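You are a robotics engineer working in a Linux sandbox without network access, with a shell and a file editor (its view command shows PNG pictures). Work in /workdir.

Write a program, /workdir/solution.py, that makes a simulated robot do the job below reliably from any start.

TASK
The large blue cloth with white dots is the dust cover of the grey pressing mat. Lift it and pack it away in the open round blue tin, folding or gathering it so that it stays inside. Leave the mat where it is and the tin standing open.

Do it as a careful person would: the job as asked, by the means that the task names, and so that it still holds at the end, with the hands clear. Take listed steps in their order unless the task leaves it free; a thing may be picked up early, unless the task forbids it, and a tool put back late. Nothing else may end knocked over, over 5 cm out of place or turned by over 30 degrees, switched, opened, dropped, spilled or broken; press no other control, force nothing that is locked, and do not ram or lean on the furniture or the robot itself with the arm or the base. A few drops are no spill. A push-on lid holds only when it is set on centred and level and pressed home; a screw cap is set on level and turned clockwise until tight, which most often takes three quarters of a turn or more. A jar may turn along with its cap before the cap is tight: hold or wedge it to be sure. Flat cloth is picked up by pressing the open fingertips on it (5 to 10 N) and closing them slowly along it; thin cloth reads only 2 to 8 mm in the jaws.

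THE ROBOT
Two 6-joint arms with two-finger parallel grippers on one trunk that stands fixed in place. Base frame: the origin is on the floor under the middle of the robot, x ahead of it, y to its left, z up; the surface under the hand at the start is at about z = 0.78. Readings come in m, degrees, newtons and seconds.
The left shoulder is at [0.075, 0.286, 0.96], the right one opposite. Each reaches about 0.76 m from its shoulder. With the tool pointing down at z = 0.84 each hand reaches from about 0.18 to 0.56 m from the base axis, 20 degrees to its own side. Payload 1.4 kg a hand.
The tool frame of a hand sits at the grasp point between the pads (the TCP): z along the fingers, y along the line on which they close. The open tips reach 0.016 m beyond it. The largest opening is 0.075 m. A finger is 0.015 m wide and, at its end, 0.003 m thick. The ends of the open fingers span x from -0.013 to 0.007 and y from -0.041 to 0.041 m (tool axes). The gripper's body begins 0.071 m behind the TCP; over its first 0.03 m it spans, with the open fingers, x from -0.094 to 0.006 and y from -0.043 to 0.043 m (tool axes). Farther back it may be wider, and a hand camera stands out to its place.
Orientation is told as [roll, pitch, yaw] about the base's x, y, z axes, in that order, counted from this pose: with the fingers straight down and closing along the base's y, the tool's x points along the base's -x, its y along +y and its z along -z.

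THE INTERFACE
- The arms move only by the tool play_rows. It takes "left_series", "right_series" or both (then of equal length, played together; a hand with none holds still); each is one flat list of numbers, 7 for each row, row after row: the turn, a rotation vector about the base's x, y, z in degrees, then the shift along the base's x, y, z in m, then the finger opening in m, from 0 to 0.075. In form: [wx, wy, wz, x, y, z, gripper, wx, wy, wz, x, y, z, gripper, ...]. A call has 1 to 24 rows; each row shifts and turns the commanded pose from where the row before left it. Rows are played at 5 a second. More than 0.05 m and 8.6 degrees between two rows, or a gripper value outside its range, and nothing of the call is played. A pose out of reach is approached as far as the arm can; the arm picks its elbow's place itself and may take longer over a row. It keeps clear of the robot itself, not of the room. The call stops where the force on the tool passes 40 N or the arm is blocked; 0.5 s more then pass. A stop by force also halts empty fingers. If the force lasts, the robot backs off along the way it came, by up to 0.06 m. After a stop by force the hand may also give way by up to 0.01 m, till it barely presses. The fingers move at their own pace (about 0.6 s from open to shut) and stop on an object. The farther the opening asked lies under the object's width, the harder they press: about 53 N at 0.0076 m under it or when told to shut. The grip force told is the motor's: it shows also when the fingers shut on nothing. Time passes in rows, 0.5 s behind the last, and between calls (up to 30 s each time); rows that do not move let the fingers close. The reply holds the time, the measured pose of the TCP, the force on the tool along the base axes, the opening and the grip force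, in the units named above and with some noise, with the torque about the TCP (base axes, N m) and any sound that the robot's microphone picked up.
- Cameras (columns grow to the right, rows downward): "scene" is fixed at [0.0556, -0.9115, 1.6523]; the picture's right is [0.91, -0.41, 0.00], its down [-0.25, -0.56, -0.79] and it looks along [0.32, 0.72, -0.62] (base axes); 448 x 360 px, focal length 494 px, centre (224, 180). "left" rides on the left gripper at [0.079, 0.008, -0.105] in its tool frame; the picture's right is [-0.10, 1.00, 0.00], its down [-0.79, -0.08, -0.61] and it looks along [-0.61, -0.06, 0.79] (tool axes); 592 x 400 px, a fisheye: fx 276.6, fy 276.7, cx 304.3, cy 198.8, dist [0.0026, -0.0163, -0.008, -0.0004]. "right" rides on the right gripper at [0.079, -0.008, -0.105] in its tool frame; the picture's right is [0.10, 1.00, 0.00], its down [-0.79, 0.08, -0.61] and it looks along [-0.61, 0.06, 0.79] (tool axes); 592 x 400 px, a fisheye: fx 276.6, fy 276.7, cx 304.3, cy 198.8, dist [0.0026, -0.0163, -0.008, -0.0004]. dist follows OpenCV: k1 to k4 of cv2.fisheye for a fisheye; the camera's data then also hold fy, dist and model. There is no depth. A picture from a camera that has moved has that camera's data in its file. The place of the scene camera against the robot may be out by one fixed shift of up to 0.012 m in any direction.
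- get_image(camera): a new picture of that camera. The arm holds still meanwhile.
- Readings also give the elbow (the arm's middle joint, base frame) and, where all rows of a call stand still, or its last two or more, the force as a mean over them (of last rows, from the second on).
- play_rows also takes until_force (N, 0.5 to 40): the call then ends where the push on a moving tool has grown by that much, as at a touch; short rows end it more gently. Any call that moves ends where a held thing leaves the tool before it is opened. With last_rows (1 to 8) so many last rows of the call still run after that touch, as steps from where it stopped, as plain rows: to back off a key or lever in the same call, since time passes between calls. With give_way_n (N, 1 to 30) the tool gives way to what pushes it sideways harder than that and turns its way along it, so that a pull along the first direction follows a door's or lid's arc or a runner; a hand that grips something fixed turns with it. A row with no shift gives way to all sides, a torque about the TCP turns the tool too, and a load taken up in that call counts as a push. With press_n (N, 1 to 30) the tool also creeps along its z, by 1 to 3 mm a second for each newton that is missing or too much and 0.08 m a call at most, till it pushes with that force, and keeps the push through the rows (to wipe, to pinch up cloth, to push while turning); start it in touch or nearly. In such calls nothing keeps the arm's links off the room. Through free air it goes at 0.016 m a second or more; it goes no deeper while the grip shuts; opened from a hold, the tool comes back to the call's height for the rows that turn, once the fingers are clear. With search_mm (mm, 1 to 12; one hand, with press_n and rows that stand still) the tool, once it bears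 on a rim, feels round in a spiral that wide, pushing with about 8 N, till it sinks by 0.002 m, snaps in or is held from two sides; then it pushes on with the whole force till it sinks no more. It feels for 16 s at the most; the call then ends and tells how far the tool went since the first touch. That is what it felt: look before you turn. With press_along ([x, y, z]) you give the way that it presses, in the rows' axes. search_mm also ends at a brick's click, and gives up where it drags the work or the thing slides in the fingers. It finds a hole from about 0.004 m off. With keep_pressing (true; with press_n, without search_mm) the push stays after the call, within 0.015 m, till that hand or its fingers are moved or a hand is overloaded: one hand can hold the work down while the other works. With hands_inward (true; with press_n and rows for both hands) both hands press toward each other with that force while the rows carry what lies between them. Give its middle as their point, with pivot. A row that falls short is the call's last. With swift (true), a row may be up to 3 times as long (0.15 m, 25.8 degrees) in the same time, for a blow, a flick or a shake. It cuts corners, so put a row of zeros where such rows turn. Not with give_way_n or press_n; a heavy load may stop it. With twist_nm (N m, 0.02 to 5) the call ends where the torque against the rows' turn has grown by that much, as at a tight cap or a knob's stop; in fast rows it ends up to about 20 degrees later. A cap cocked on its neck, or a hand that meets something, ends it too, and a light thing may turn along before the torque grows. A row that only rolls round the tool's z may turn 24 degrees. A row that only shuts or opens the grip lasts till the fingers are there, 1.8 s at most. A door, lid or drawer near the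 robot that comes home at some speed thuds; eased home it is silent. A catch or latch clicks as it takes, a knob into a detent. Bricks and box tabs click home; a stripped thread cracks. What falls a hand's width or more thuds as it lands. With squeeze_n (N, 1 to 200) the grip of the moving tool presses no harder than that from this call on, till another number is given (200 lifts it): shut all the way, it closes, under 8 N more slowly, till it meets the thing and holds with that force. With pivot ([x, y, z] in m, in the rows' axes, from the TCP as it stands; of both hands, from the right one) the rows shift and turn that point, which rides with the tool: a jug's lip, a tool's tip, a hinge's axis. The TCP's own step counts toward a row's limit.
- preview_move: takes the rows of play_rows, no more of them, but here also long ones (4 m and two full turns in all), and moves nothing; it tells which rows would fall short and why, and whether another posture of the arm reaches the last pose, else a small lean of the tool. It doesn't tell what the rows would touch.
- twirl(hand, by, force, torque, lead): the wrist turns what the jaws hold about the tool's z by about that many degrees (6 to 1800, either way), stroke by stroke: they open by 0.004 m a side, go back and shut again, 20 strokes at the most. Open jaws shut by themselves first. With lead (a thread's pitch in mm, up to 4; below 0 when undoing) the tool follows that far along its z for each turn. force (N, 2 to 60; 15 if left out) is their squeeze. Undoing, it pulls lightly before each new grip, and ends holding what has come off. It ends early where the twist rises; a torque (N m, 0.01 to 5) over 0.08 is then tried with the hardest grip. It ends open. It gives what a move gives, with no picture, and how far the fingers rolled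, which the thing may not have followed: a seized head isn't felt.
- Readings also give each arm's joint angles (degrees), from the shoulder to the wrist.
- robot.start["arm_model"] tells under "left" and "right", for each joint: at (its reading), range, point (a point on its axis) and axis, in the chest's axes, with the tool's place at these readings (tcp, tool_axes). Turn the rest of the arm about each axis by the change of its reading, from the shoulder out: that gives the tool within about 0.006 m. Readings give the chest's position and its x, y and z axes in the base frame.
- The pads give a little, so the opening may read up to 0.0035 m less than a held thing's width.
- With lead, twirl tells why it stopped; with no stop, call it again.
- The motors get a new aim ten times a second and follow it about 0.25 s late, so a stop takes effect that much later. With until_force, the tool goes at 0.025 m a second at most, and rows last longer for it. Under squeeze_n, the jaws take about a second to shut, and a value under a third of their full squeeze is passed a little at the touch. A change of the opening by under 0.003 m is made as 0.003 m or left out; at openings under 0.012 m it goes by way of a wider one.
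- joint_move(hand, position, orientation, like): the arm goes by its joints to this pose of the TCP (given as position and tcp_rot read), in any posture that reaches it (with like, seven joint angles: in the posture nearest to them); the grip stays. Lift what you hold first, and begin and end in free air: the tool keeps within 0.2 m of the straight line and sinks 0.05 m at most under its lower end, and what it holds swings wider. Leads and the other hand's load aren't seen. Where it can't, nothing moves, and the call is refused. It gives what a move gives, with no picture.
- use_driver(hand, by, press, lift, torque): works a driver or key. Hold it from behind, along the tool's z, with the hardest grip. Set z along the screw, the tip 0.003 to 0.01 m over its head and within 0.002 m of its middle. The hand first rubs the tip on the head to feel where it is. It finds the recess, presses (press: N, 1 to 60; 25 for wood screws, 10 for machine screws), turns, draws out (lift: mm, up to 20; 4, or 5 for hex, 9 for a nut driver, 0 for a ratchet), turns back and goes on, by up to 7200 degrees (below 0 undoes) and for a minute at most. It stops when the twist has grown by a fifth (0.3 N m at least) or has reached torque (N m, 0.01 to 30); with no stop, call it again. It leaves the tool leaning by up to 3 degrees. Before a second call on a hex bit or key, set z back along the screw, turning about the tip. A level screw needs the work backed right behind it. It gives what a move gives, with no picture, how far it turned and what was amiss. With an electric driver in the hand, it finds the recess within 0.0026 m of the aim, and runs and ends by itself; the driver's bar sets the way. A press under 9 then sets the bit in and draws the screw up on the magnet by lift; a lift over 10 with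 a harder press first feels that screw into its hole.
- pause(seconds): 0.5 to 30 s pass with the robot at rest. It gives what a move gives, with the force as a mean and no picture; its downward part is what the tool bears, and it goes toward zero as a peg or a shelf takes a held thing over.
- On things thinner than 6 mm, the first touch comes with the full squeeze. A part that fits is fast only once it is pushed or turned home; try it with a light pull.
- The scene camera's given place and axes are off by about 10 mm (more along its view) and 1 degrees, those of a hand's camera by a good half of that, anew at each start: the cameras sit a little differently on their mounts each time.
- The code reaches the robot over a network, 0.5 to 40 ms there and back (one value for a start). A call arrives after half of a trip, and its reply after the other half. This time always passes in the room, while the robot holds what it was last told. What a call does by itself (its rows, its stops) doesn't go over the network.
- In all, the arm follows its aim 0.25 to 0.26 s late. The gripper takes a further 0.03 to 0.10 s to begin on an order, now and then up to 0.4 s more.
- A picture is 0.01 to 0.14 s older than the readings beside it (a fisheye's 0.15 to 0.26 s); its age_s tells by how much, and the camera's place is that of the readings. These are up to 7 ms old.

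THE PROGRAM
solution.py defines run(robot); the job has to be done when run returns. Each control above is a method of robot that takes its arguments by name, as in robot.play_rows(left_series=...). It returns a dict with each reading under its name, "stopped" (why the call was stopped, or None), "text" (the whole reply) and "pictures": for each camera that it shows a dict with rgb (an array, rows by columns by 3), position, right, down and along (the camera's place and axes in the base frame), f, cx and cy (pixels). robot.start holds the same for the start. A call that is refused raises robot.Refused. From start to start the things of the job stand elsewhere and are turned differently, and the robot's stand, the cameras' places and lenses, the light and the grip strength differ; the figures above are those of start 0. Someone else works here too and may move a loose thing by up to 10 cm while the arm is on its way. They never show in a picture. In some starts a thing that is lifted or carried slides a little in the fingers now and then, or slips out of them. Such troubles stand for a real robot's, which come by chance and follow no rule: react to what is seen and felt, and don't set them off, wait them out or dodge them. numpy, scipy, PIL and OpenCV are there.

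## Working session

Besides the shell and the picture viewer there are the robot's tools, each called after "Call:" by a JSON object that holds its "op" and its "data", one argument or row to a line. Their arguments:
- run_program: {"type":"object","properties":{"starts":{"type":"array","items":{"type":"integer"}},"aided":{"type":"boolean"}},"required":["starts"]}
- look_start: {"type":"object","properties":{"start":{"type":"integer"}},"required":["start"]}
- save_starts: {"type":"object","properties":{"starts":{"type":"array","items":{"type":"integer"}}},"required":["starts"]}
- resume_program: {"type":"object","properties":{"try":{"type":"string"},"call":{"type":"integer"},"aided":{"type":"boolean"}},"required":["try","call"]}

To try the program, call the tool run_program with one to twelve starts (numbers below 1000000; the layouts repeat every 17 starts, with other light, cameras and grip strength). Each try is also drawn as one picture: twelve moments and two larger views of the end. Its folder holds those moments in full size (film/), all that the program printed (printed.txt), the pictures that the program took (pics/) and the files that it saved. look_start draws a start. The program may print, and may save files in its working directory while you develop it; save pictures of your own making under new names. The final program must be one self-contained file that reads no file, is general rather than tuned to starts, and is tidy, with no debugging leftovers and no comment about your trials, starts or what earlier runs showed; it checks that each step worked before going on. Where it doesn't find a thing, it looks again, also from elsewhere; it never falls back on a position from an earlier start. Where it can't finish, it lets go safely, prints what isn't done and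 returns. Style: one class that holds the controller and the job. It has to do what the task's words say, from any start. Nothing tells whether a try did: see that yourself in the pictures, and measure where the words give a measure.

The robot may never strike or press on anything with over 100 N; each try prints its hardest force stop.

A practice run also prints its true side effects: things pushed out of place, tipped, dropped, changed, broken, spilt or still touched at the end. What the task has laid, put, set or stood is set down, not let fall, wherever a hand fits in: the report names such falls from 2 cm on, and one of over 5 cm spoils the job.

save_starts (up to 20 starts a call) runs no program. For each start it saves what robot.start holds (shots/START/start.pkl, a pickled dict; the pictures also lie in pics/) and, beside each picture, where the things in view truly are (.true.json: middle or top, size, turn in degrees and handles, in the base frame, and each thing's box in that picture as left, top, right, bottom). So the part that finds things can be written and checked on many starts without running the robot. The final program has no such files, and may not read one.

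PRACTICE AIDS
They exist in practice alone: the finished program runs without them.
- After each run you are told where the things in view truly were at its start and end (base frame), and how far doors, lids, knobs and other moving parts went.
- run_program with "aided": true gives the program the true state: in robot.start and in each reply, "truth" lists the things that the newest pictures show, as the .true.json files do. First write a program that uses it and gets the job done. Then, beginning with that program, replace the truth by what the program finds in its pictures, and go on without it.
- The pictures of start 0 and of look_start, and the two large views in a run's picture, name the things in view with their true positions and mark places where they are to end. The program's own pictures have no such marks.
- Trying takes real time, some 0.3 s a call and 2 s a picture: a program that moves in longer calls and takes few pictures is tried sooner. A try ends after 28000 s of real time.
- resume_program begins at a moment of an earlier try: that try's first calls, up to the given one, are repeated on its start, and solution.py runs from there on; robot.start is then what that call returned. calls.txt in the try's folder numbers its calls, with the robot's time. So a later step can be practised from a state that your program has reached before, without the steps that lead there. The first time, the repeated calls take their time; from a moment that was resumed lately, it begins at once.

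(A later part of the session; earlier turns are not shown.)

```bash
cd /workdir && cat dev/core.py
```

```text
"""Pack the dotted cloth away in the open round tin.

One hand pinches the cloth in its middle, lifts it and lowers it into the tin on a
spiral, so that the rim sweeps every corner inward. The other hand's camera watches
the tin and the hanging cloth from the side.
"""
from types import SimpleNamespace

import cv2
import numpy as np
from scipy.spatial.transform import Rotation

# Sizes and heights, in m.
TABLE = 0.78
CLOTH_LEVEL = TABLE + 0.014
TIN_RADIUS = 0.068
TIN_HEIGHT = 0.05
RIM = TABLE + TIN_HEIGHT
CLEAR = RIM + 0.07              # TCP height at which the fingers pass over the tin
HIGHEST = 1.17
FARTHEST = 0.615                # farthest pinch, from the arm's own base axis
OPEN = 0.075
WORK_AREA = (0.16, 0.86, -0.72, 0.72)
CELL = 0.004

# The arm in its own vertical plane.
SHOULDER = (0.02, 0.96)
UPPER_ARM, FOREARM = 0.264, 0.252
WRIST_TO_TCP, TCP_OFFSET = 0.24, 0.044
FINGERS_DOWN = np.diag([-1.0, 1.0, -1.0])

BLUE = 0.28                     # least blueness of cloth and tin
GOOD_FIT = 0.6                  # least score of a tin that counts as seen
TRIES = 8


class Setback(Exception):
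    """A step did not work out."""


def unit(vector):
    return vector / max(np.linalg.norm(vector), 1e-9)


def circle(count):
    angle = np.linspace(0, 2 * np.pi, count, endpoint=False)
    return np.c_[np.cos(angle), np.sin(angle), np.zeros(count)]


def least_tilt(radius, height, roll=0.0):
    """Least outward tilt of the tool (degrees) that leaves elbow and wrist some room."""
    tilt = np.radians(np.arange(0, 75, 0.25))
    offset = TCP_OFFSET * np.cos(np.radians(roll))
    out = radius - SHOULDER[0] - WRIST_TO_TCP * np.sin(tilt) + offset * np.cos(tilt)
    up = height - SHOULDER[1] + WRIST_TO_TCP * np.cos(tilt) + offset * np.sin(tilt)
    span = np.hypot(out, up)
    bend = (span ** 2 + FOREARM ** 2 - UPPER_ARM ** 2) / (2 * span * FOREARM)
    forearm_slope = np.arctan2(up, out) - np.arccos(np.clip(bend, -1, 1))
    possible = (span < 0.503) & (forearm_slope < tilt)
    return np.degrees(tilt[np.argmax(possible)] if possible.any() else tilt[-1])


def make_view(picture, pivot, heading, error):
    """A picture with its colour maps.

    The true camera differs from the told one by `error`: a shift of the scene (x, y, z)
    and a lean about `pivot`, round the level direction `heading` and across it.
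    """
    rgb = cv2.GaussianBlur(picture["rgb"].astype(np.float32), (0, 0), 0.8)
    rows, columns = np.indices(rgb.shape[:2])
    valid = np.ones(rgb.shape[:2], bool)
    if picture.get("model") == "fisheye":
        valid = np.hypot(columns - picture["cx"], rows - picture["cy"]) < 1.04 * picture["f"]
    log = np.log(rgb + 8)
    light = log.mean(axis=2)
    tint = log - light[..., None]
    tint -= np.median(tint[valid & (light >= np.median(light[valid]))], axis=0)
    blue = np.minimum(tint[..., 2] - tint[..., 0], 1.4 * (tint[..., 2] - tint[..., 1]))
    blue[(rgb.min(axis=2) > 180) | ~valid] = 0
    return SimpleNamespace(
        picture=picture, light=light, blue=blue, valid=valid, pivot=pivot, error=error.copy(),
        position=np.array(picture["position"], float),
        axes=np.array([picture[key] for key in ("right", "down", "along")], float),
        lean_axes=np.array([[heading[0], heading[1], 0], [-heading[1], heading[0], 0]]))


def lean_matrix(view, error):
    return Rotation.from_rotvec(error[..., 3:] @ view.lean_axes).as_matrix()


def project(view, points, error=None):
    """Pixels of base-frame points; with rows of `error`, one row of points for each."""
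    error = view.error if error is None else error
    told = (points + error[..., None, :3] - view.pivot) @ lean_matrix(view, error) + view.pivot
    x, y, z = np.moveaxis((told - view.position) @ view.axes.T, -1, 0)
    lens = view.picture
    if lens.get("model") == "fisheye":
        off_axis = np.hypot(x, y) + 1e-9
        angle = np.minimum(np.arctan2(off_axis, z), 1.5)
        scale = angle * np.polyval([*lens["dist"][::-1], 1], angle ** 2) / off_axis
    else:
        scale = 1 / np.maximum(z, 1e-3)
    return np.stack([lens["cx"] + lens["f"] * scale * x,
                     lens["cy"] + lens.get("fy", lens["f"]) * scale * y], axis=-1).astype(np.float32)


def sample(view, image, points, error=None):
    """Values of `image` at a 2-D array of points; NaN outside the picture."""
    return cv2.remap(image, project(view, points, error), None, cv2.INTER_LINEAR,
                     borderMode=cv2.BORDER_CONSTANT, borderValue=(np.nan,) * 4)


def pixels_per_metre(view, place):
    return view.picture["f"] / np.linalg.norm(view.position - [*place, RIM])


def edge_maps(view, blur):
    maps = cv2.GaussianBlur(np.dstack([0.7 * view.light, view.blue]), (0, 0), blur)
    maps[~view.valid] = np.nan
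    return maps


def tin_scores(view, maps, places, errors, gap):
    """How well tins at `places` explain the outline, near rim and blue wall (0 to 1)."""
    outward = circle(48)
    feet = np.c_[places, np.full(len(places), TABLE)]

    def ring(radius, height):
        return sample(view, maps, feet[:, None] + outward * radius + [0, 0, height], errors)

    def step(height):
        return ring(TIN_RADIUS + gap, height) - ring(TIN_RADIUS - gap, height)

    facing = (view.position - feet) @ outward.T - TIN_RADIUS
    near, wall_shows = facing > 0.012, facing > 0.04
    rim = step(TIN_HEIGHT)
    outline = np.where(near[..., None], step(0), rim)
    outline = np.tanh(np.maximum(outline[..., 0] - outline[..., 1], 0) / 0.3)
    rim = np.tanh(np.hypot(rim[..., 0], rim[..., 1]) / 0.3)
    wall = np.clip(ring(TIN_RADIUS, TIN_HEIGHT / 2)[..., 1] / 0.4, 0, 1)
    total = np.nan_to_num(outline, nan=0.2) + np.nan_to_num(rim) * near + np.nan_to_num(wall) * wall_shows
    return total.sum(axis=1) / (len(outward) + near.sum(axis=1) + wall_shows.sum(axis=1))


def fit_tin(view, guess, doubt):
    """Fit the tin near `guess`, with the camera's height and lean free by `doubt` (m, rad)."""
    random = np.random.default_rng(0)
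    spread = np.array([0.015, 0.015, doubt[0], doubt[1], doubt[1]])
    arm = view.position - view.pivot
    turn = lean_matrix(view, view.error)

    def decode(trials):
        # A trial's first two numbers fix a line of sight; a lean slides the tin along it.
        errors = view.error + np.c_[np.zeros((len(trials), 2)), trials[:, 2:]]
        rims = np.c_[trials[:, :2], np.full(len(trials), RIM)]
        sight = (rims + view.error[:3] - view.pivot) @ turn - arm
        turns = lean_matrix(view, errors)
        eyes, sight = turns @ arm + view.pivot - errors[:, :3], np.einsum("nij,nj->ni", turns, sight)
        return (eyes + sight * ((RIM - eyes[:, 2]) / np.minimum(sight[:, 2], -0.01))[:, None])[:, :2], errors

    mean, covariance = np.array([*guess, 0, 0, 0]), np.diag(spread ** 2)
    scale = pixels_per_metre(view, guess)
    for gap in np.maximum([0.01, 0.006, 0.003, 0.0015], 1.2 / scale):
        maps = edge_maps(view, 0.5 * gap * scale)
        for _ in range(5):
            trials = random.multivariate_normal(mean, covariance, 300)
            scores = tin_scores(view, maps, *decode(trials), gap)
            scores -= 0.004 * ((trials / spread)[:, 2:] ** 2).sum(axis=1)
            best = trials[np.argsort(-scores)[:40]]
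            covariance = 0.3 * covariance + 0.7 * (best - mean).T @ (best - mean) / len(best)
            mean = best.mean(axis=0)
        covariance *= 1.5
    places, errors = decode(mean[None])
    return SimpleNamespace(place=places[0], error=errors[0],
                           score=tin_scores(view, maps, places, errors, gap)[0])


def table_grid(cell, height):
    x, y = np.meshgrid(np.arange(*WORK_AREA[:2], cell), np.arange(*WORK_AREA[2:], cell), indexing="ij")
    return np.dstack([x, y, np.full(x.shape, height)])


def search_tin(view, doubt):
    """The best fit of the tin anywhere on the work area."""
    places = table_grid(0.01, TABLE)[..., :2].reshape(-1, 2)
    scores = tin_scores(view, edge_maps(view, 2.5), places, view.error, 0.01)
    fits = []
    for _ in range(3):
        peak = places[np.argmax(scores)]
        scores[np.linalg.norm(places - peak, axis=1) < TIN_RADIUS] = 0
        fits.append(fit_tin(view, peak, doubt))
    return max(fits, key=lambda fit: fit.score)


def tin_outline(view, place, margin):
    """Mask of the pixels that a tin at `place` covers, grown by `margin`."""
    ring = circle(60) * (TIN_RADIUS + margin) + [*place, TABLE]
    pixels = project(view, np.r_[ring, ring + [0, 0, TIN_HEIGHT]])
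    mask = np.zeros(view.blue.shape, np.uint8)
    cv2.fillConvexPoly(mask, cv2.convexHull(np.rint(pixels).astype(np.int32)), 1)
    return mask > 0


def blue_mask(view, without=None):
    """1 on blue things, dots filled in, 0 elsewhere and NaN outside the lens."""
    mask = cv2.morphologyEx((view.blue > BLUE).astype(np.uint8), cv2.MORPH_CLOSE, np.ones((5, 5)))
    if without is not None:
        mask[without] = 0
    return np.where(view.valid, mask, np.nan).astype(np.float32)


def blue_share(view, centre, radius):
    """Share of the visible part of a level disc that is blue."""
    radii = radius * np.sqrt(np.linspace(0.02, 1, 12))
    values = sample(view, blue_mask(view), np.asarray(centre) + radii[:, None, None] * circle(24))
    seen = np.isfinite(values)
    return values[seen].mean() if seen.any() else 0.0


def cloth_on_table(view, tin):
    """The largest blue patch beside the tin: its cells, their depth within it, its area."""
    grid = table_grid(CELL, CLOTH_LEVEL)
    blue = sample(view, blue_mask(view, tin_outline(view, tin, 0.008)), grid) > 0.5
    count, labels, stats, _ = cv2.connectedComponentsWithStats(blue.astype(np.uint8))
    if count < 2:
        return None
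    patch = labels == 1 + np.argmax(stats[1:, cv2.CC_STAT_AREA])
    depth = cv2.distanceTransform(patch.astype(np.uint8), cv2.DIST_L2, 3) * CELL
    if depth.max() < 0.02:
        return None
    return SimpleNamespace(cells=grid[patch][:, :2], depth=depth[patch], area=patch.sum() * CELL ** 2)


def overhang_area(view, tin):
    """Area (m2) of the cloth that shows beyond the tin's outline, close to it."""
    beyond = tin_outline(view, tin, 0.04) & (blue_mask(view, tin_outline(view, tin, 0.003)) == 1)
    beyond = cv2.morphologyEx(beyond.astype(np.uint8), cv2.MORPH_OPEN, np.ones((3, 3)))
    return beyond.sum() / pixels_per_metre(view, tin) ** 2


def hanging_length(view, grasp, tin):
    """How far the cloth hangs below the point `grasp` in a side view; 0 if none does."""
    across = np.cross(unit((grasp - view.position) * [1, 1, 0]), [0, 0, 1])
    drops, sideways = np.arange(0, 0.42, CELL), np.arange(-0.14, 0.14, CELL)
    sheet = grasp + drops[:, None, None] * [0, 0, -1] + sideways[:, None] * across
    blue = sample(view, blue_mask(view, tin_outline(view, tin, 0.004)), sheet) > 0.5
    _, labels = cv2.connectedComponents(blue.astype(np.uint8))
    at_hand = np.unique(labels[drops < 0.09][:, np.abs(sideways) < 0.07])
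    rows = np.isin(labels, at_hand[at_hand > 0]).any(axis=1)
    return drops[rows].max() if rows.any() else 0.0


class ClothPacker:
    """Controller of both arms, and the job."""

    def __init__(self, robot):
        self.robot = robot
        self.readings = dict(robot.start)
        hands = ("left", "right")
        self.base = {hand: np.array(robot.start["arm_model"][hand]["point"][0][:2]) for hand in hands}
        self.aim = {hand: self.pose(hand) for hand in hands}
        self.angles = {hand: (0.0, 0.0) for hand in hands}
        self.grip = {hand: OPEN for hand in hands}
        self.error = {camera: np.zeros(5) for camera in (*hands, "scene")}
        self.watcher, self.worker = hands
        self.tin = None
        self.picked_at = None

    # ---- Moving

    def pose(self, hand):
        turn = Rotation.from_euler("xyz", self.readings[hand + "_tcp_rot"], degrees=True)
        return np.array(self.readings[hand + "_position"]), turn.as_matrix() @ FINGERS_DOWN

    def outward(self, hand, place):
        return unit(place[:2] - self.base[hand])

    def radius(self, hand, place):
        return np.linalg.norm(place[..., :2] - self.base[hand], axis=-1)

    def attitude(self, hand, point, tilt, roll):
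        """Tool axes in the arm's plane, tilted outward by `tilt` or as reach needs, then rolled."""
        radius, (x, y) = self.radius(hand, point), self.outward(hand, point)
        azimuth = np.arctan2(y, x) + np.arcsin(TCP_OFFSET * np.sin(np.radians(roll)) / radius)
        angles = np.degrees(azimuth), -max(tilt, least_tilt(radius, point[2], roll)), roll
        return Rotation.from_euler("ZYZ", angles, degrees=True).as_matrix() @ FINGERS_DOWN

    def play(self, hand, rows):
        for first in range(0, len(rows), 24):
            series = [float(value) for row in rows[first:first + 24] for value in row]
            try:
                reply = self.robot.play_rows(**{hand + "_series": series})
                self.readings.update(reply)
                trouble = reply["stopped"] or ("out of reach" in reply["text"] and "out of reach")
            except self.robot.Refused as refusal:
                trouble = str(refusal)
            if trouble:
                self.aim[hand] = self.pose(hand)
                raise Setback(f"the {hand} hand's move ended early: {trouble}")

    def follow(self, hand, waypoints, rest=0):
        """Pass through (point, tilt, roll) waypoints, then stand for `rest` rows."""
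        point, axes = self.aim[hand]
        rows = []
        for next_point, tilt, roll in waypoints:
            next_axes = self.attitude(hand, next_point, tilt, roll)
            turn = Rotation.from_matrix(next_axes @ axes.T).as_rotvec(degrees=True)
            shift = next_point - point
            count = int(max(np.linalg.norm(shift) / 0.049, np.linalg.norm(turn) / 8.4)) + 1
            rows += [[*(turn / count), *(shift / count), self.grip[hand]]] * count
            point, axes = next_point, next_axes
        self.aim[hand], self.angles[hand] = (point, axes), waypoints[-1][1:]
        self.play(hand, rows + [[0] * 6 + [self.grip[hand]]] * rest)

    def move(self, hand, place, height, tilt=0.0, roll=0.0, step=0.04, rest=0):
        """Go in a straight line, by `step` a row."""
        start = np.array([*self.aim[hand][0], *self.angles[hand]])
        change = np.array([*place, height, tilt, roll]) - start
        count = int(max(np.linalg.norm(change[:3]) / step, abs(change[3]) / 6, abs(change[4]) / 7)) + 1
        stages = [start + change * index / count for index in range(1, count + 1)]
        self.follow(hand, [(stage[:3], stage[3], stage[4]) for stage in stages], rest)

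    def rise(self, height=CLEAR):
        point = self.aim[self.worker][0]
        if point[2] < height:
            self.move(self.worker, point[:2], height, *self.angles[self.worker], step=0.025)

    def set_grip(self, *openings):
        self.grip[self.worker] = openings[-1]
        self.play(self.worker, [[0] * 6 + [opening] for opening in openings])

    # ---- Looking

    def look(self, camera):
        reply = self.robot.get_image(camera=camera)
        self.readings.update(reply)
        picture = reply["pictures"][camera]
        if camera == "scene":
            return make_view(picture, np.array(picture["position"]), (1, 0), self.error[camera])
        tcp = self.pose(camera)[0]
        return make_view(picture, tcp, self.outward(camera, tcp), self.error[camera])

    def sweep(self):
        """Views of the work area from ever other places."""
        yield self.look("scene")
        for hand, sideways in ((self.worker, 20), (self.worker, -20), (self.worker, 45), (self.watcher, 0)):
            azimuth = np.radians(sideways) * -np.sign(self.base[hand][1])
            self.rise()
            place = self.base[hand] + 0.24 * np.array([np.cos(azimuth), np.sin(azimuth)])
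            self.move(hand, place, 1.03, tilt=15, rest=2)
            yield self.look(hand)
        yield self.look("scene")

    def find_tin(self):
        for view in self.sweep():
            fit = search_tin(view, (0.01, 0.05 if view.picture.get("model") == "fisheye" else 0.02))
            if fit.score > GOOD_FIT:
                self.tin = fit.place
                return
        raise Setback("the tin is nowhere to be seen")

    def view_tin(self, roll=0.0):
        """Measure the tin from just above it, where the hand's lean hardly matters."""
        hand = self.worker
        for _ in range(3):
            back = Rotation.from_euler("z", roll, degrees=True).apply([*self.outward(hand, self.tin), 0])
            planned = self.tin
            self.rise()
            self.move(hand, planned - 0.03 * back[:2], RIM + 0.1, tilt=8, roll=roll, rest=2)
            view = self.look(hand)
            doubt = (0.006, 0.03) if self.error[hand].any() else (0.01, 0.06)
            fit = fit_tin(view, self.tin, doubt)
            if fit.score < GOOD_FIT:
                fit = search_tin(view, doubt)
            if fit.score > GOOD_FIT:
                self.tin = fit.place
                if np.linalg.norm(self.tin - planned) < 0.025:
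                    view.error = self.error[hand] = fit.error
                    return view
            elif self.error[hand].any() and blue_share(view, [*self.tin, RIM], TIN_RADIUS) > 0.5:
                return view
            else:
                self.find_tin()
        raise Setback("the tin can't be measured from above")

    def post_watcher(self):
        """Aim the other hand's camera at the tin and match it to the working hand's measure."""
        hand = self.watcher
        for height in (1.05, 1.08, 1.02):
            self.move(hand, self.base[hand] + 0.28 * self.outward(hand, self.tin), height, tilt=50, rest=2)
            self.view_tin()
            self.error[hand] = np.zeros(5)
            fit = search_tin(self.look(hand), (0.01, 0.06))
            if fit.score > GOOD_FIT and np.linalg.norm(fit.place - self.tin) < 0.08:
                self.error[hand] = fit.error + [*(fit.place - self.tin), 0, 0, 0]
                return
        raise Setback("the tin can't be seen from the side")

    def tin_has_moved(self):
        """Check the tin's place from the side, and take over a new one."""
        view = self.look(self.watcher)
        fit = fit_tin(view, self.tin, (1e-4, 1e-4))
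        if fit.score < GOOD_FIT:
            fit = search_tin(view, (1e-4, 1e-4))
        moved = fit.score > GOOD_FIT and np.linalg.norm(fit.place - self.tin) > 0.012
        if moved:
            self.tin = fit.place
        return moved

    def find_cloth(self, view):
        """Map the cloth that lies outside the tin, from a place that shows all of it."""
        hand = self.worker
        patch, elsewhere = cloth_on_table(view, self.tin), self.sweep()
        for _ in range(8):
            if patch is None:
                view = next(elsewhere, None)
                if view is None:
                    break
                patch = cloth_on_table(view, self.tin)
                continue
            expected = patch.cells.mean(axis=0)
            radius = np.clip(self.radius(hand, expected) - 0.2, 0.2, 0.5)
            self.move(hand, self.base[hand] + radius * self.outward(hand, expected), 1.01, tilt=24, rest=2)
            patch = cloth_on_table(self.look(hand), self.tin)
            if patch is not None and np.linalg.norm(patch.cells.mean(axis=0) - expected) < 0.05:
                return patch
        raise Setback("the cloth is nowhere to be seen")

    def holds_cloth(self):
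        if self.readings[self.worker + "_opening"] > 0.001:
            return True
        under_tips = self.pose(self.worker)[0] - [0, 0, 0.03]
        return blue_share(self.look(self.worker), under_tips, 0.012) > 0.4

    def filled(self, view):
        return blue_share(view, [*self.tin, TABLE + 0.025], 0.05)

    def is_packed(self):
        """Seen from two sides, the cloth is in the tin and none of it shows beyond the rim."""
        for roll in (60, -60):
            view = self.view_tin(roll)
            if self.filled(view) < 0.3 or overhang_area(view, self.tin) > 3e-5:
                return False
        return True

    # ---- The job

    def pinch(self, place, opening):
        """Press the open fingertips on the cloth and close them slowly."""
        hand = self.worker
        tilt = max(10, least_tilt(self.radius(hand, place), RIM))
        self.grip[hand] = opening
        self.move(hand, place, CLEAR - 0.02, tilt, rest=1)
        if blue_share(self.look(hand), [*place, CLOTH_LEVEL], 0.025) < 0.4:
            raise Setback("the cloth is not under the fingers")
        # The joints are soft: an aim some way under the surface makes the push.
        self.move(hand, place, TABLE + 0.005, tilt, step=0.015, rest=1)
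        self.move(hand, place, np.clip(self.pose(hand)[0][2] - 0.035, TABLE - 0.02, TABLE), tilt, rest=1)
        self.picked_at = place
        self.set_grip(*np.arange(opening - 0.015, 0.005, -0.015), 0.0)

    def pick(self):
        """Take the cloth near its middle, from the table or from within the tin."""
        hand = self.worker
        view = self.view_tin()
        if self.filled(view) > 0.45:
            self.pinch(self.tin - 0.008 * self.outward(hand, self.tin), 0.055)
            return
        patch = self.find_cloth(view)
        middle = patch.cells.mean(axis=0)
        cost = (np.linalg.norm(patch.cells - middle, axis=1)
                + 5 * np.maximum(0.02 - patch.depth, 0)
                + 5 * np.maximum(0.135 - np.linalg.norm(patch.cells - self.tin, axis=1), 0)
                + 20 * np.maximum(self.radius(hand, patch.cells) - FARTHEST - 0.012, 0))
        spot = patch.cells[np.argmin(cost)]
        if self.radius(hand, spot) > FARTHEST + 0.03:
            raise Setback("the cloth is out of reach")
        radius = min(self.radius(hand, spot) - 0.012, FARTHEST)
        self.pinch(self.base[hand] + radius * self.outward(hand, spot), OPEN)

    def lift(self):
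        """Raise the cloth until it hangs clear of the rim's level; return the hand's height."""
        hand = self.worker
        outward = self.outward(hand, self.picked_at)
        place = self.base[hand] + min(self.radius(hand, self.picked_at), 0.56) * outward
        self.move(hand, (place + self.picked_at) / 2, CLEAR, *self.angles[hand], step=0.02)
        height = RIM + 0.21
        while True:
            self.move(hand, place, height, tilt=20, step=0.03, rest=2)
            if not self.holds_cloth():
                raise Setback("the cloth is not in the fingers")
            grasp = self.pose(hand)[0]
            short = RIM + 0.01 - (grasp[2] - hanging_length(self.look(self.watcher), grasp, self.tin))
            if short <= 0 or height >= HIGHEST:
                return height
            height = min(height + short + 0.01, HIGHEST)

    def circle_down(self, top, bottom):
        """One turn round the tin's axis, wide while the fingers are well above the rim."""
        hand = self.worker
        outward = self.outward(hand, self.tin)
        across = np.array([-outward[1], outward[0]])
        waypoints = []
        for part in np.arange(1, 17) / 16:
            height = top + (bottom - top) * part
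            width = np.interp(height, [RIM + 0.015, RIM + 0.075], [0.028, 0.055])
            offset = -np.cos(2 * np.pi * part) * outward - np.sin(2 * np.pi * part) * across
            waypoints.append((np.array([*(self.tin + width * offset), height]), 8.0, 0.0))
        self.follow(hand, waypoints)

    def wind_in(self, top):
        """Lower the cloth on a spiral; begin it anew if the tin has been moved."""
        hand = self.worker
        levels = np.linspace(top, RIM + 0.02, int((top - RIM) / 0.025) + 1)
        for _ in range(3):
            self.tin_has_moved()
            self.move(hand, self.tin - 0.055 * self.outward(hand, self.tin), top, tilt=8, step=0.025)
            for upper, lower in zip(levels, levels[1:]):
                if self.tin_has_moved():
                    self.rise(top)
                    break
                self.circle_down(upper, lower)
                if not self.holds_cloth():
                    raise Setback("the cloth has slipped out of the fingers")
            else:
                return
        raise Setback("the tin does not stay in its place")

    def set_down(self):
        hand = self.worker
        middle = self.tin - 0.008 * self.outward(hand, self.tin)
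        self.move(hand, middle, RIM + 0.015, tilt=8, step=0.02)
        self.move(hand, middle, TABLE + 0.025, tilt=8, step=0.012)
        self.set_grip(0.03)
        self.picked_at = None
        self.rise()

    def pat(self, roll):
        """Push the folds down with the open fingertips."""
        hand = self.worker
        self.grip[hand] = 0.055
        self.view_tin(roll)
        self.move(hand, self.tin, RIM + 0.04, tilt=5, roll=roll)
        self.move(hand, self.tin, TABLE + 0.022, tilt=5, roll=roll, step=0.02, rest=1)
        self.rise()

    def let_go(self):
        """Lay down what the hand still holds where it was taken, open the hand and raise it."""
        hand = self.worker
        if self.picked_at is not None and self.holds_cloth():
            self.rise(RIM + 0.21)
            self.move(hand, self.picked_at, self.aim[hand][0][2], tilt=10, step=0.025)
            self.move(hand, self.picked_at, TABLE + 0.045, tilt=10, step=0.015)
        self.picked_at = None
        self.set_grip(0.04)
        self.rise()

    def prepare(self):
        self.find_tin()
        if self.radius(self.watcher, self.tin) < self.radius(self.worker, self.tin):
            self.watcher, self.worker = self.worker, self.watcher
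        self.post_watcher()

    def pack(self):
        self.pick()
        self.wind_in(self.lift())
        self.set_down()
        self.pat(80)
        if not self.is_packed():
            raise Setback("some of the cloth is outside the tin")

    def withdraw(self):
        hand = self.worker
        self.let_go()
        self.move(hand, self.base[hand] + [0.24, 0], 1.02, tilt=10)

    def attempt(self, step):
        """Run a step; return what went wrong, or None."""
        try:
            step()
        except Setback as setback:
            print(f"{step.__name__}: {setback}")
            return setback
        return None

    def run(self):
        for step, tries in ((self.prepare, 2), (self.pack, TRIES)):
            for _ in range(tries):
                problem = self.attempt(step)
                if problem is None:
                    break
                self.attempt(self.let_go)
            if problem is not None:
                break
        self.attempt(self.withdraw)
        print("The cloth is packed in the tin." if problem is None
              else f"Not done: the cloth is not packed in the tin ({problem}).")


def run(robot):
    ClothPacker(robot).run()
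```

```bash
cd /workdir && cat dev/wrap.py dev/build.sh dev/t3.py dev/fin.py dev/tags.py dev/vis.py; ls runs | tail -30
```

```text
# ================= development wrapper =================
import pickle as _pk, sys as _sys, traceback as _tb
np.set_printoptions(precision=4, suppress=True, linewidth=200)
_LOG, _DBG, _T = [], [], {}
def _dbg(*a): _DBG.append(' '.join(str(x) for x in a))
def _caller():
    f = _sys._getframe(2); names = []
    while f:
        if isinstance(f.f_locals.get('self'), ClothPacker) and f.f_code.co_name not in ('play','follow','move','look','attempt','run','pack'): names.append(f.f_code.co_name)
        f = f.f_back
    return '<'.join(names[:2])
class _Proxy:
    def __init__(s, r): s.r = r; s.start = r.start; s.Refused = r.Refused; s.st = {}; s.keep(r.start, 'start')
    def keep(s, rep, tag):
        s.st.update(rep)
        for t in rep.get('truth', []): _T[t['name']] = t
        _LOG.append((tag, dict(s.st, pictures=rep['pictures'], truth=dict(_T))))
    def get_image(s, **k):
        rep = s.r.get_image(**k); s.keep(rep, 'pic:' + _caller())
        if 'dotted tie cloth' in _T and 'biscuit tin' in _T:
            t = _T['dotted tie cloth']; c = np.array(t['own_corners']); tin = _T['biscuit tin']['centre'][:2]
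            _dbg(len(_LOG)-1, '  pic', k['camera'], 'cloth', t['centre'], 'top', t['top_z'], *[f"({np.hypot(*(p[:2]-tin)):.3f} {p[2]:.3f})" for p in c], 'tin', tin, _T['biscuit tin']['yaw'])
        else: _dbg(len(_LOG)-1, '  pic', k['camera'])
        return rep
    def play_rows(s, **k):
        rep = s.r.play_rows(**k); tag = _caller(); s.keep(rep, tag); h = 'left' if 'left_series' in k else 'right'
        _dbg(len(_LOG)-1, f"{tag:22s} {h[0]} t={rep['t']:.1f} p={np.array(rep[h+'_position'])} e={np.round((np.array(rep[h+'_position'])-s.job.aim[h][0])*1000)} rot={rep[h+'_tcp_rot']} F={rep[h+'_contact_force']} op={rep[h+'_opening']} ff={rep[h+'_finger_force']}", rep['stopped'] or '')
        return rep
def _trace(name, show):
    f = globals()[name]
    def g(*a, **k):
        r = f(*a, **k); _dbg('     ', name, show(r)); return r
    globals()[name] = g
def _showfit(r):
    e = f" err={np.round((r.place-_T['biscuit tin']['centre'][:2])*1000)}" if 'biscuit tin' in _T else ''
    return f"{r.place}{e} dz={r.error[2]*1000:.0f} lean={np.degrees(r.error[3:]).round(1)} score={r.score:.2f}"
_trace('fit_tin', _showfit)
_trace('cloth_on_table', lambda r: r and f"{r.cells.mean(0)} area={r.area:.4f}")
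for _n in ('blue_share', 'hanging_length'): _trace(_n, lambda r: f'{r:.3f}')
_trace('overhang_area', lambda r: f'{r*1e6:.0f} mm2')
_print = print
def print(*a): _dbg('##', *a); _print(*a)
Job = ClothPacker
#HOOK
def run(robot):
    p = _Proxy(robot); p.job = Job(p)
    try: p.job.run()
    except Exception: _dbg(_tb.format_exc()); raise
    finally:
        _pk.dump(_LOG, open('log.pkl', 'wb')); open('dbg.txt', 'w').write('\n'.join(_DBG) + '\n')
#!/bin/bash
cd /workdir
python3 - "$1" <<'P'
import sys
w=open('dev/wrap.py').read()
if sys.argv[1]: w=w.replace('#HOOK',open(sys.argv[1]).read())
open('solution.py','w').write(open('dev/core.py').read()+w)
P
python3 -c "import solution"
import time,sys
from vis import load
from core import *
np.set_printoptions(precision=0,suppress=True)
import core
for i in range(34):
    s,d=load(i);p=s['pictures']['scene'];t=np.array(d['biscuit tin']['centre'][:2]);t0=time.time()
    v=make_view(p,np.array(p['position']),(1,0),np.zeros(5))
    fits=[];f0=core.fit_tin
    core.fit_tin=lambda *a:(fits.append(f0(*a)),fits[-1])[1]
    f=search_tin(v,(0.01,0.02));core.fit_tin=f0;c=cloth_on_table(v,f.place)
    print(i,(f.place-t)*1000,[round(float(x.score),2) for x in fits],c and ((c.cells.mean(0)-d['dotted tie cloth']['centre'][:2])*1000,round(float(c.area),3)),end=' | ' if i%2==0 else '\n')
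print(time.time()-t0)
import sys,pickle,glob,cv2,numpy as np
sys.path.insert(0,'/workdir/dev')
from vis import *
ims=[[],[]]
for d in sorted(glob.glob('/workdir/runs/'+sys.argv[1])):
    L=pickle.load(open(d+'/log.pkl','rb'))
    for k,(cam,half) in enumerate((('right',110),('left',60))):
        tag,r=[x for x in L if cam in x[1]['pictures']][-1]
        t=r['truth']['biscuit tin']['centre']
        o=crop(r['pictures'][cam],t,half,220)[::-1,::-1]
        o=(255*(o/255.)**0.7).astype(np.uint8).copy()
        cv2.putText(o,f"{d.split('start')[-1]} {r['truth']['dotted tie cloth']['top_z']}",(3,14),0,0.5,(0,0,255),1);ims[k].append(o)
cv2.imwrite('/workdir/dev/o.png',grid(ims[0]+ims[1],6))
import sys,pickle,glob,cv2,numpy as np
sys.path.insert(0,'/workdir/dev')
from vis import grid
pat,sel,sc,n=sys.argv[1],sys.argv[2].split(','),float(sys.argv[3]),int(sys.argv[4])
ims=[]
for d in sorted(sum((glob.glob('/workdir/runs/'+p) for p in pat.split(',')),[])):
    for i,(tag,r) in enumerate(pickle.load(open(d+'/log.pkl','rb'))):
        for cam,p in r['pictures'].items():
            if f'{tag[4:]}/{cam}' in sel or f'*/{cam}' in sel and i:
                im=p['rgb'][:,:,::-1]
                if cam!='scene': im=im[::-1,::-1]
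                else: im=np.pad(im,((20,20),(72,72),(0,0)))
                im=cv2.resize(im,None,fx=sc,fy=sc,interpolation=cv2.INTER_AREA)
                cv2.putText(im,f"{d.split('start')[-1]} {i} {tag[4:]}",(3,14),0,0.5,(0,255,255),1);ims.append(im)
cv2.imwrite('/workdir/dev/o.png',grid(ims,n))
import numpy as np, cv2, pickle, json
def project(cam,P):
    d=np.asarray(P,float)-np.asarray(cam['position'])
    x,y,z=d@np.asarray(cam['right']),d@np.asarray(cam['down']),d@np.asarray(cam['along'])
    if cam.get('model')=='fisheye':
        r=np.hypot(x,y)+1e-12;t=np.arctan2(r,z);k=cam['dist'];t2=t*t
        s=t*(1+t2*(k[0]+t2*(k[1]+t2*(k[2]+t2*k[3]))))/r
        return np.stack([cam['cx']+cam['f']*s*x,cam['cy']+cam['fy']*s*y],-1)
    return np.stack([cam['cx']+cam['f']*x/z,cam['cy']+cam['f']*y/z],-1)
def load(i):
    s=pickle.load(open(f'/workdir/shots/{i}/start.pkl','rb'));d={}
    for cam in ('scene','left','right'):
        for t in json.load(open(f'/workdir/shots/{i}/pics/000_{cam}.true.json'))['things']: d[t['name']]=t
    return s,d
def circ(c,z,r=0.068,n=60):
    a=np.linspace(0,2*np.pi,n);return np.c_[c[0]+r*np.cos(a),c[1]+r*np.sin(a),np.full(n,z)]
def grid(ims,n):
    ims=list(ims)
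    while len(ims)%n: ims.append(np.zeros_like(ims[0]))
    return np.vstack([np.hstack(ims[j:j+n]) for j in range(0,len(ims),n)])
def crop(cam,c,half,out,lines=(),im=None):
    im=cam['rgb'] if im is None else im
    u=project(cam,c);s=out/(2*half)
    M=np.array([[s,0,out/2-s*u[0]],[0,s,out/2-s*u[1]]])
    o=cv2.warpAffine(np.ascontiguousarray(im[:,:,::-1]),M,(out,out),flags=cv2.INTER_CUBIC)
    for L,col in lines:
        q=L if L.shape[1]==2 else project(cam,L)
        q=q*s+M[:,2]
        for p in q: cv2.circle(o,(int(p[0]),int(p[1])),1,col,-1)
    return o
002_start11
003_start11
004_start11
006_start14
006_start2
006_start3
006_start9
007_start0
007_start1
007_start10
007_start12
007_start13
007_start15
007_start16
007_start4
007_start5
007_start6
007_start7
007_start8
```

```bash
cd /workdir && bash dev/build.sh && wc -l solution.py
```

```text
653 solution.py
```

Call:
{"op": "run_program", "data": {
  "starts": [0,5,15,2],
  "aided": true
}}

```text
start 0: the program ran to its end; ended at 23 s after 21 calls; force stops 0; side effects: none; picture: runs/008_start0/film.png
truly, at the start (base frame, m): dotted tie cloth middle [0.525, 0.077, 0.793], its own corners [[0.375, 0.194, 0.793], [0.379, -0.029, 0.793], [0.659, -0.028, 0.793], [0.656, 0.194, 0.796]], 100% lying open; biscuit tin middle [0.44, -0.302, 0.805], turned 94.0 degrees; pressing mat middle [0.54, 0.08, 0.786], turned -90.0 degrees; paper ball middle [0.275, 0.39, 0.792], turned -38.0 degrees
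truly, at the end (base frame, m): dotted tie cloth middle [0.525, 0.077, 0.793], its own corners [[0.375, 0.194, 0.793], [0.379, -0.029, 0.793], [0.659, -0.028, 0.793], [0.656, 0.194, 0.796]], 100% lying open; biscuit tin middle [0.44, -0.302, 0.805], turned 94.0 degrees; paper ball middle [0.275, 0.39, 0.792], turned -38.0 degrees; pressing mat middle [0.54, 0.08, 0.786], turned -90.0 degrees; steel washer middle [0.669, -0.39, 0.782], turned 120.0 degrees
prepare: the tin can't be measured from above
prepare: the tin can't be measured from above
Not done: the cloth is not packed in the tin (the tin can't be measured from above).

start 5: the program ran to its end; ended at 89 s after 53 calls; force stops 0; side effects: none; picture: runs/008_start5/film.png
truly, at the start (base frame, m): dotted tie cloth middle [0.524, 0.027, 0.793], its own corners [[0.375, 0.144, 0.793], [0.379, -0.079, 0.793], [0.659, -0.078, 0.793], [0.655, 0.144, 0.796]], 100% lying open; biscuit tin middle [0.428, -0.312, 0.805], turned 103.0 degrees; paper ball middle [0.275, 0.34, 0.792], turned -38.0 degrees; paper ball middle [0.346, 0.412, 0.789], turned -83.0 degrees; pressing mat middle [0.54, 0.03, 0.786], turned -90.0 degrees; iron heat dial middle [0.695, 0.32, 0.865], turned to 0.0 degrees (shut 0.0, open 270.0); iron middle [0.68, 0.32, 0.862], turned 0.0 degrees; silicone iron rest middle [0.68, 0.32, 0.783], turned -90.0 degrees
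truly, at the end (base frame, m): dotted tie cloth middle [0.426, -0.322, 0.798], its own corners [[0.413, -0.324, 0.785], [0.44, -0.333, 0.79], [0.421, -0.31, 0.786], [0.468, -0.292, 0.79]], 18% lying open; biscuit tin middle [0.428, -0.312, 0.805], turned 103.0 degrees; paper ball middle [0.275, 0.34, 0.792], turned -38.0 degrees; pressing mat middle [0.54, 0.03, 0.786], turned -90.0 degrees; paper ball middle [0.346, 0.412, 0.789], turned -83.0 degrees
truly, parts that move: iron heat dial turns from 0 (shut) to 270 (open) degrees: 0 at the start, 0 to 0 on the way, 0 at the end
The cloth is packed in the tin.

start 15: the program ran to its end; ended at 508 s after 304 calls; force stops 0; side effects: none; picture: runs/008_start15/film.png
truly, at the start (base frame, m): dotted tie cloth middle [0.524, 0.027, 0.793], its own corners [[0.375, 0.144, 0.793], [0.379, -0.079, 0.793], [0.659, -0.078, 0.793], [0.655, 0.144, 0.796]], 100% lying open; biscuit tin middle [0.459, -0.356, 0.805], turned -1.0 degrees; paper ball middle [0.275, 0.34, 0.792], turned -38.0 degrees; paper ball middle [0.346, 0.412, 0.789], turned -83.0 degrees; iron heat dial middle [0.695, 0.32, 0.865], turned to 0.0 degrees (shut 0.0, open 270.0); pressing mat middle [0.54, 0.03, 0.786], turned -90.0 degrees; iron middle [0.68, 0.32, 0.862], turned 0.0 degrees; silicone iron rest middle [0.68, 0.32, 0.783], turned -90.0 degrees
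truly, at the end (base frame, m): dotted tie cloth middle [0.452, -0.359, 0.798], its own corners [[0.405, -0.327, 0.785], [0.408, -0.379, 0.784], [0.411, -0.329, 0.785], [0.507, -0.363, 0.821]], 18% lying open; biscuit tin middle [0.459, -0.356, 0.805], turned -1.0 degrees; paper ball middle [0.275, 0.34, 0.792], turned -38.0 degrees; pressing mat middle [0.54, 0.03, 0.786], turned -90.0 degrees; steel washer middle [0.669, -0.44, 0.782], turned 120.0 degrees
truly, parts that move: iron heat dial turns from 0 (shut) to 270 (open) degrees: 0 at the start, 0 to 0 on the way, 0 at the end
pack: some of the cloth is outside the tin
pack: some of the cloth is outside the tin
pack: the right hand's move ended early: stopped in row 3 (right hand): the held thing left the tool; the commanded pose is now the measured one
pack: some of the cloth is outside the tin
pack: some of the cloth is outside the tin
pack: some of the cloth is outside the tin
pack: some of the cloth is outside the tin
The cloth is packed in the tin.

start 2: the program ran to its end; ended at 98 s after 62 calls; force stops 0; side effects: none; picture: runs/008_start2/film.png
truly, at the start (base frame, m): dotted tie cloth middle [0.575, 0.077, 0.793], its own corners [[0.425, 0.194, 0.793], [0.429, -0.029, 0.793], [0.709, -0.028, 0.793], [0.706, 0.194, 0.796]], 100% lying open; biscuit tin middle [0.479, -0.26, 0.805], turned 31.0 degrees; paper ball middle [0.325, 0.39, 0.792], turned -38.0 degrees; pressing mat middle [0.59, 0.08, 0.786], turned -90.0 degrees
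truly, at the end (base frame, m): dotted tie cloth middle [0.468, -0.273, 0.799], its own corners [[0.432, -0.241, 0.791], [0.458, -0.278, 0.785], [0.48, -0.246, 0.785], [0.534, -0.24, 0.785]], 17% lying open; biscuit tin middle [0.479, -0.26, 0.805], turned 31.0 degrees; paper ball middle [0.325, 0.39, 0.792], turned -38.0 degrees
truly, parts that move: iron heat dial turns from 0 (shut) to 270 (open) degrees: 0 at the start, 0 to 0 on the way, 0 at the end
prepare: the tin can't be measured from above
The cloth is packed in the tin.
```

```bash
cd /workdir && cut -c1-200 runs/008_start0/dbg.txt | head -70; python3 dev/tags.py '008_start0' '*/right' 0.6 3
```

```text
1   pic scene cloth [0.525, 0.077, 0.793] top 0.796 (0.500 0.793) (0.280 0.793) (0.351 0.793) (0.541 0.796) tin [0.44, -0.302] 94.0
      fit_tin [ 0.4319 -0.2665] err=[-8. 35.] dz=-8 lean=[ 0.7 -0.1] score=0.81
      fit_tin [ 0.498  -0.0438] err=[ 58. 258.] dz=9 lean=[-2.5  1.3] score=0.55
      fit_tin [0.361  0.0586] err=[-79. 361.] dz=3 lean=[-0.2  0.5] score=0.30
2 post_watcher<prepare   l t=5.5 p=[0.2132 0.0656 1.0512] e=[-0. -0.  1.] rot=[-0.2, -49.8, -56.5] F=[0.7, -1.3, 2.7] op=0.075 ff=0.0 
3 view_tin<post_watcher  r t=7.8 p=[ 0.399  -0.2688  0.9311] e=[-3.  0.  1.] rot=[-0.2, -7.8, 5.3] F=[-3.2, 0.3, -2.2] op=0.075 ff=0.0 
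4   pic right cloth [0.525, 0.077, 0.793] top 0.796 (0.500 0.793) (0.280 0.793) (0.351 0.793) (0.541 0.796) tin [0.44, -0.302] 94.0
      fit_tin [ 0.4436 -0.3002] err=[4. 2.] dz=-3 lean=[ 1.2 -0.3] score=0.72
5 view_tin<post_watcher  r t=9.2 p=[ 0.4118 -0.3009  0.9298] e=[-2. -1. -0.] rot=[-0.1, -8.0, -0.2] F=[-3.1, -0.1, -0.4] op=0.075 ff=0.0 
6   pic right cloth [0.525, 0.077, 0.793] top 0.796 (0.500 0.793) (0.280 0.793) (0.351 0.793) (0.541 0.796) tin [0.44, -0.302] 94.0
      fit_tin [ 0.4149 -0.3034] err=[-25.  -1.] dz=-7 lean=[-0.7 10.5] score=0.62
7 view_tin<post_watcher  r t=10.7 p=[ 0.3853 -0.3018  0.9282] e=[ 0.  1. -2.] rot=[-0.1, -7.6, -0.4] F=[4.0, 0.2, 1.3] op=0.075 ff=0.0 
8   pic right cloth [0.525, 0.077, 0.793] top 0.796 (0.500 0.793) (0.280 0.793) (0.351 0.793) (0.541 0.796) tin [0.44, -0.302] 94.0
      fit_tin [ 0.4444 -0.3031] err=[ 4. -1.] dz=-4 lean=[-0.  -0.3] score=0.78
## prepare: the tin can't be measured from above
9 set_grip<let_go        r t=11.8 p=[ 0.3847 -0.302   0.9273] e=[-0.  1. -3.] rot=[-0.1, -7.7, -0.4] F=[4.1, 0.9, 2.1] op=0.04 ff=0.1 
10   pic scene cloth [0.525, 0.077, 0.793] top 0.796 (0.500 0.793) (0.280 0.793) (0.351 0.793) (0.541 0.796) tin [0.44, -0.302] 94.0
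      fit_tin [ 0.4303 -0.266 ] err=[-10.  36.] dz=-8 lean=[0.8 0. ] score=0.76
      fit_tin [0.426 0.025] err=[-14. 327.] dz=2 lean=[-1.3 -0.1] score=0.53
      fit_tin [0.5915 0.0954] err=[152. 397.] dz=-4 lean=[ 1.4 -0.6] score=0.31
11 post_watcher<prepare   l t=13.8 p=[0.213  0.0657 1.0508] e=[-0. -0.  1.] rot=[-0.2, -49.8, -56.6] F=[1.7, -0.3, 1.9] op=0.075 ff=0.0 
12 view_tin<post_watcher  r t=14.9 p=[ 0.398  -0.2708  0.9308] e=[-2. -2.  1.] rot=[0.0, -8.1, 5.1] F=[-2.7, 0.1, -1.1] op=0.04 ff=0.1 
13   pic right cloth [0.525, 0.077, 0.793] top 0.796 (0.500 0.793) (0.280 0.793) (0.351 0.793) (0.541 0.796) tin [0.44, -0.302] 94.0
      fit_tin [ 0.4441 -0.2989] err=[4. 3.] dz=-3 lean=[ 1.1 -0.7] score=0.74
14 view_tin<post_watcher  r t=16.3 p=[ 0.4119 -0.2994  0.9303] e=[-2. -0.  0.] rot=[-0.1, -8.5, 0.3] F=[-3.7, 0.1, -1.9] op=0.04 ff=0.0 
15   pic right cloth [0.525, 0.077, 0.793] top 0.796 (0.500 0.793) (0.280 0.793) (0.351 0.793) (0.541 0.796) tin [0.44, -0.302] 94.0
      fit_tin [ 0.4148 -0.3058] err=[-25.  -4.] dz=-7 lean=[-1.5 10.5] score=0.60
      fit_tin [ 0.4149 -0.3058] err=[-25.  -4.] dz=-7 lean=[-1.5 10.5] score=0.60
      fit_tin [0.5493 0.042 ] err=[109. 344.] dz=4 lean=[ 2.5 -0.1] score=0.49
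      fit_tin [0.4549 0.0624] err=[ 15. 364.] dz=-0 lean=[2.5 1.8] score=0.45
16   pic scene cloth [0.525, 0.077, 0.793] top 0.796 (0.500 0.793) (0.280 0.793) (0.351 0.793) (0.541 0.796) tin [0.44, -0.302] 94.0
      fit_tin [ 0.4307 -0.2667] err=[-9. 35.] dz=-8 lean=[ 0.8 -0. ] score=0.79
      fit_tin [ 0.395 -0.065] err=[-45. 237.] dz=18 lean=[-3.5  1.2] score=0.56
      fit_tin [ 0.3952 -0.0649] err=[-45. 237.] dz=18 lean=[-3.5  1.2] score=0.56
17 view_tin<post_watcher  r t=20.0 p=[ 0.4011 -0.2705  0.9273] e=[ 0. -1. -3.] rot=[-0.1, -7.6, 5.2] F=[3.2, 0.4, 1.4] op=0.04 ff=0.1 
18   pic right cloth [0.525, 0.077, 0.793] top 0.796 (0.500 0.793) (0.280 0.793) (0.351 0.793) (0.541 0.796) tin [0.44, -0.302] 94.0
      fit_tin [ 0.4444 -0.2998] err=[4. 2.] dz=-2 lean=[ 0.6 -0.7] score=0.74
## prepare: the tin can't be measured from above
19 set_grip<let_go        r t=21.0 p=[ 0.4011 -0.2705  0.9273] e=[ 0. -1. -3.] rot=[-0.1, -7.6, 5.2] F=[3.7, -0.2, 0.6] op=0.04 ff=0.1 
20 set_grip<let_go        r t=21.7 p=[ 0.4011 -0.2705  0.9273] e=[ 0. -1. -3.] rot=[-0.1, -7.6, 5.2] F=[3.5, -0.3, 0.7] op=0.04 ff=0.0 
21 withdraw               r t=23.0 p=[ 0.3026 -0.2989  1.0177] e=[ 3.  1. -2.] rot=[-0.2, -9.8, 0.5] F=[0.6, 0.8, 0.7] op=0.04 ff=0.2 
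## Not done: the cloth is not packed in the tin (the tin can't be measured from above).
```

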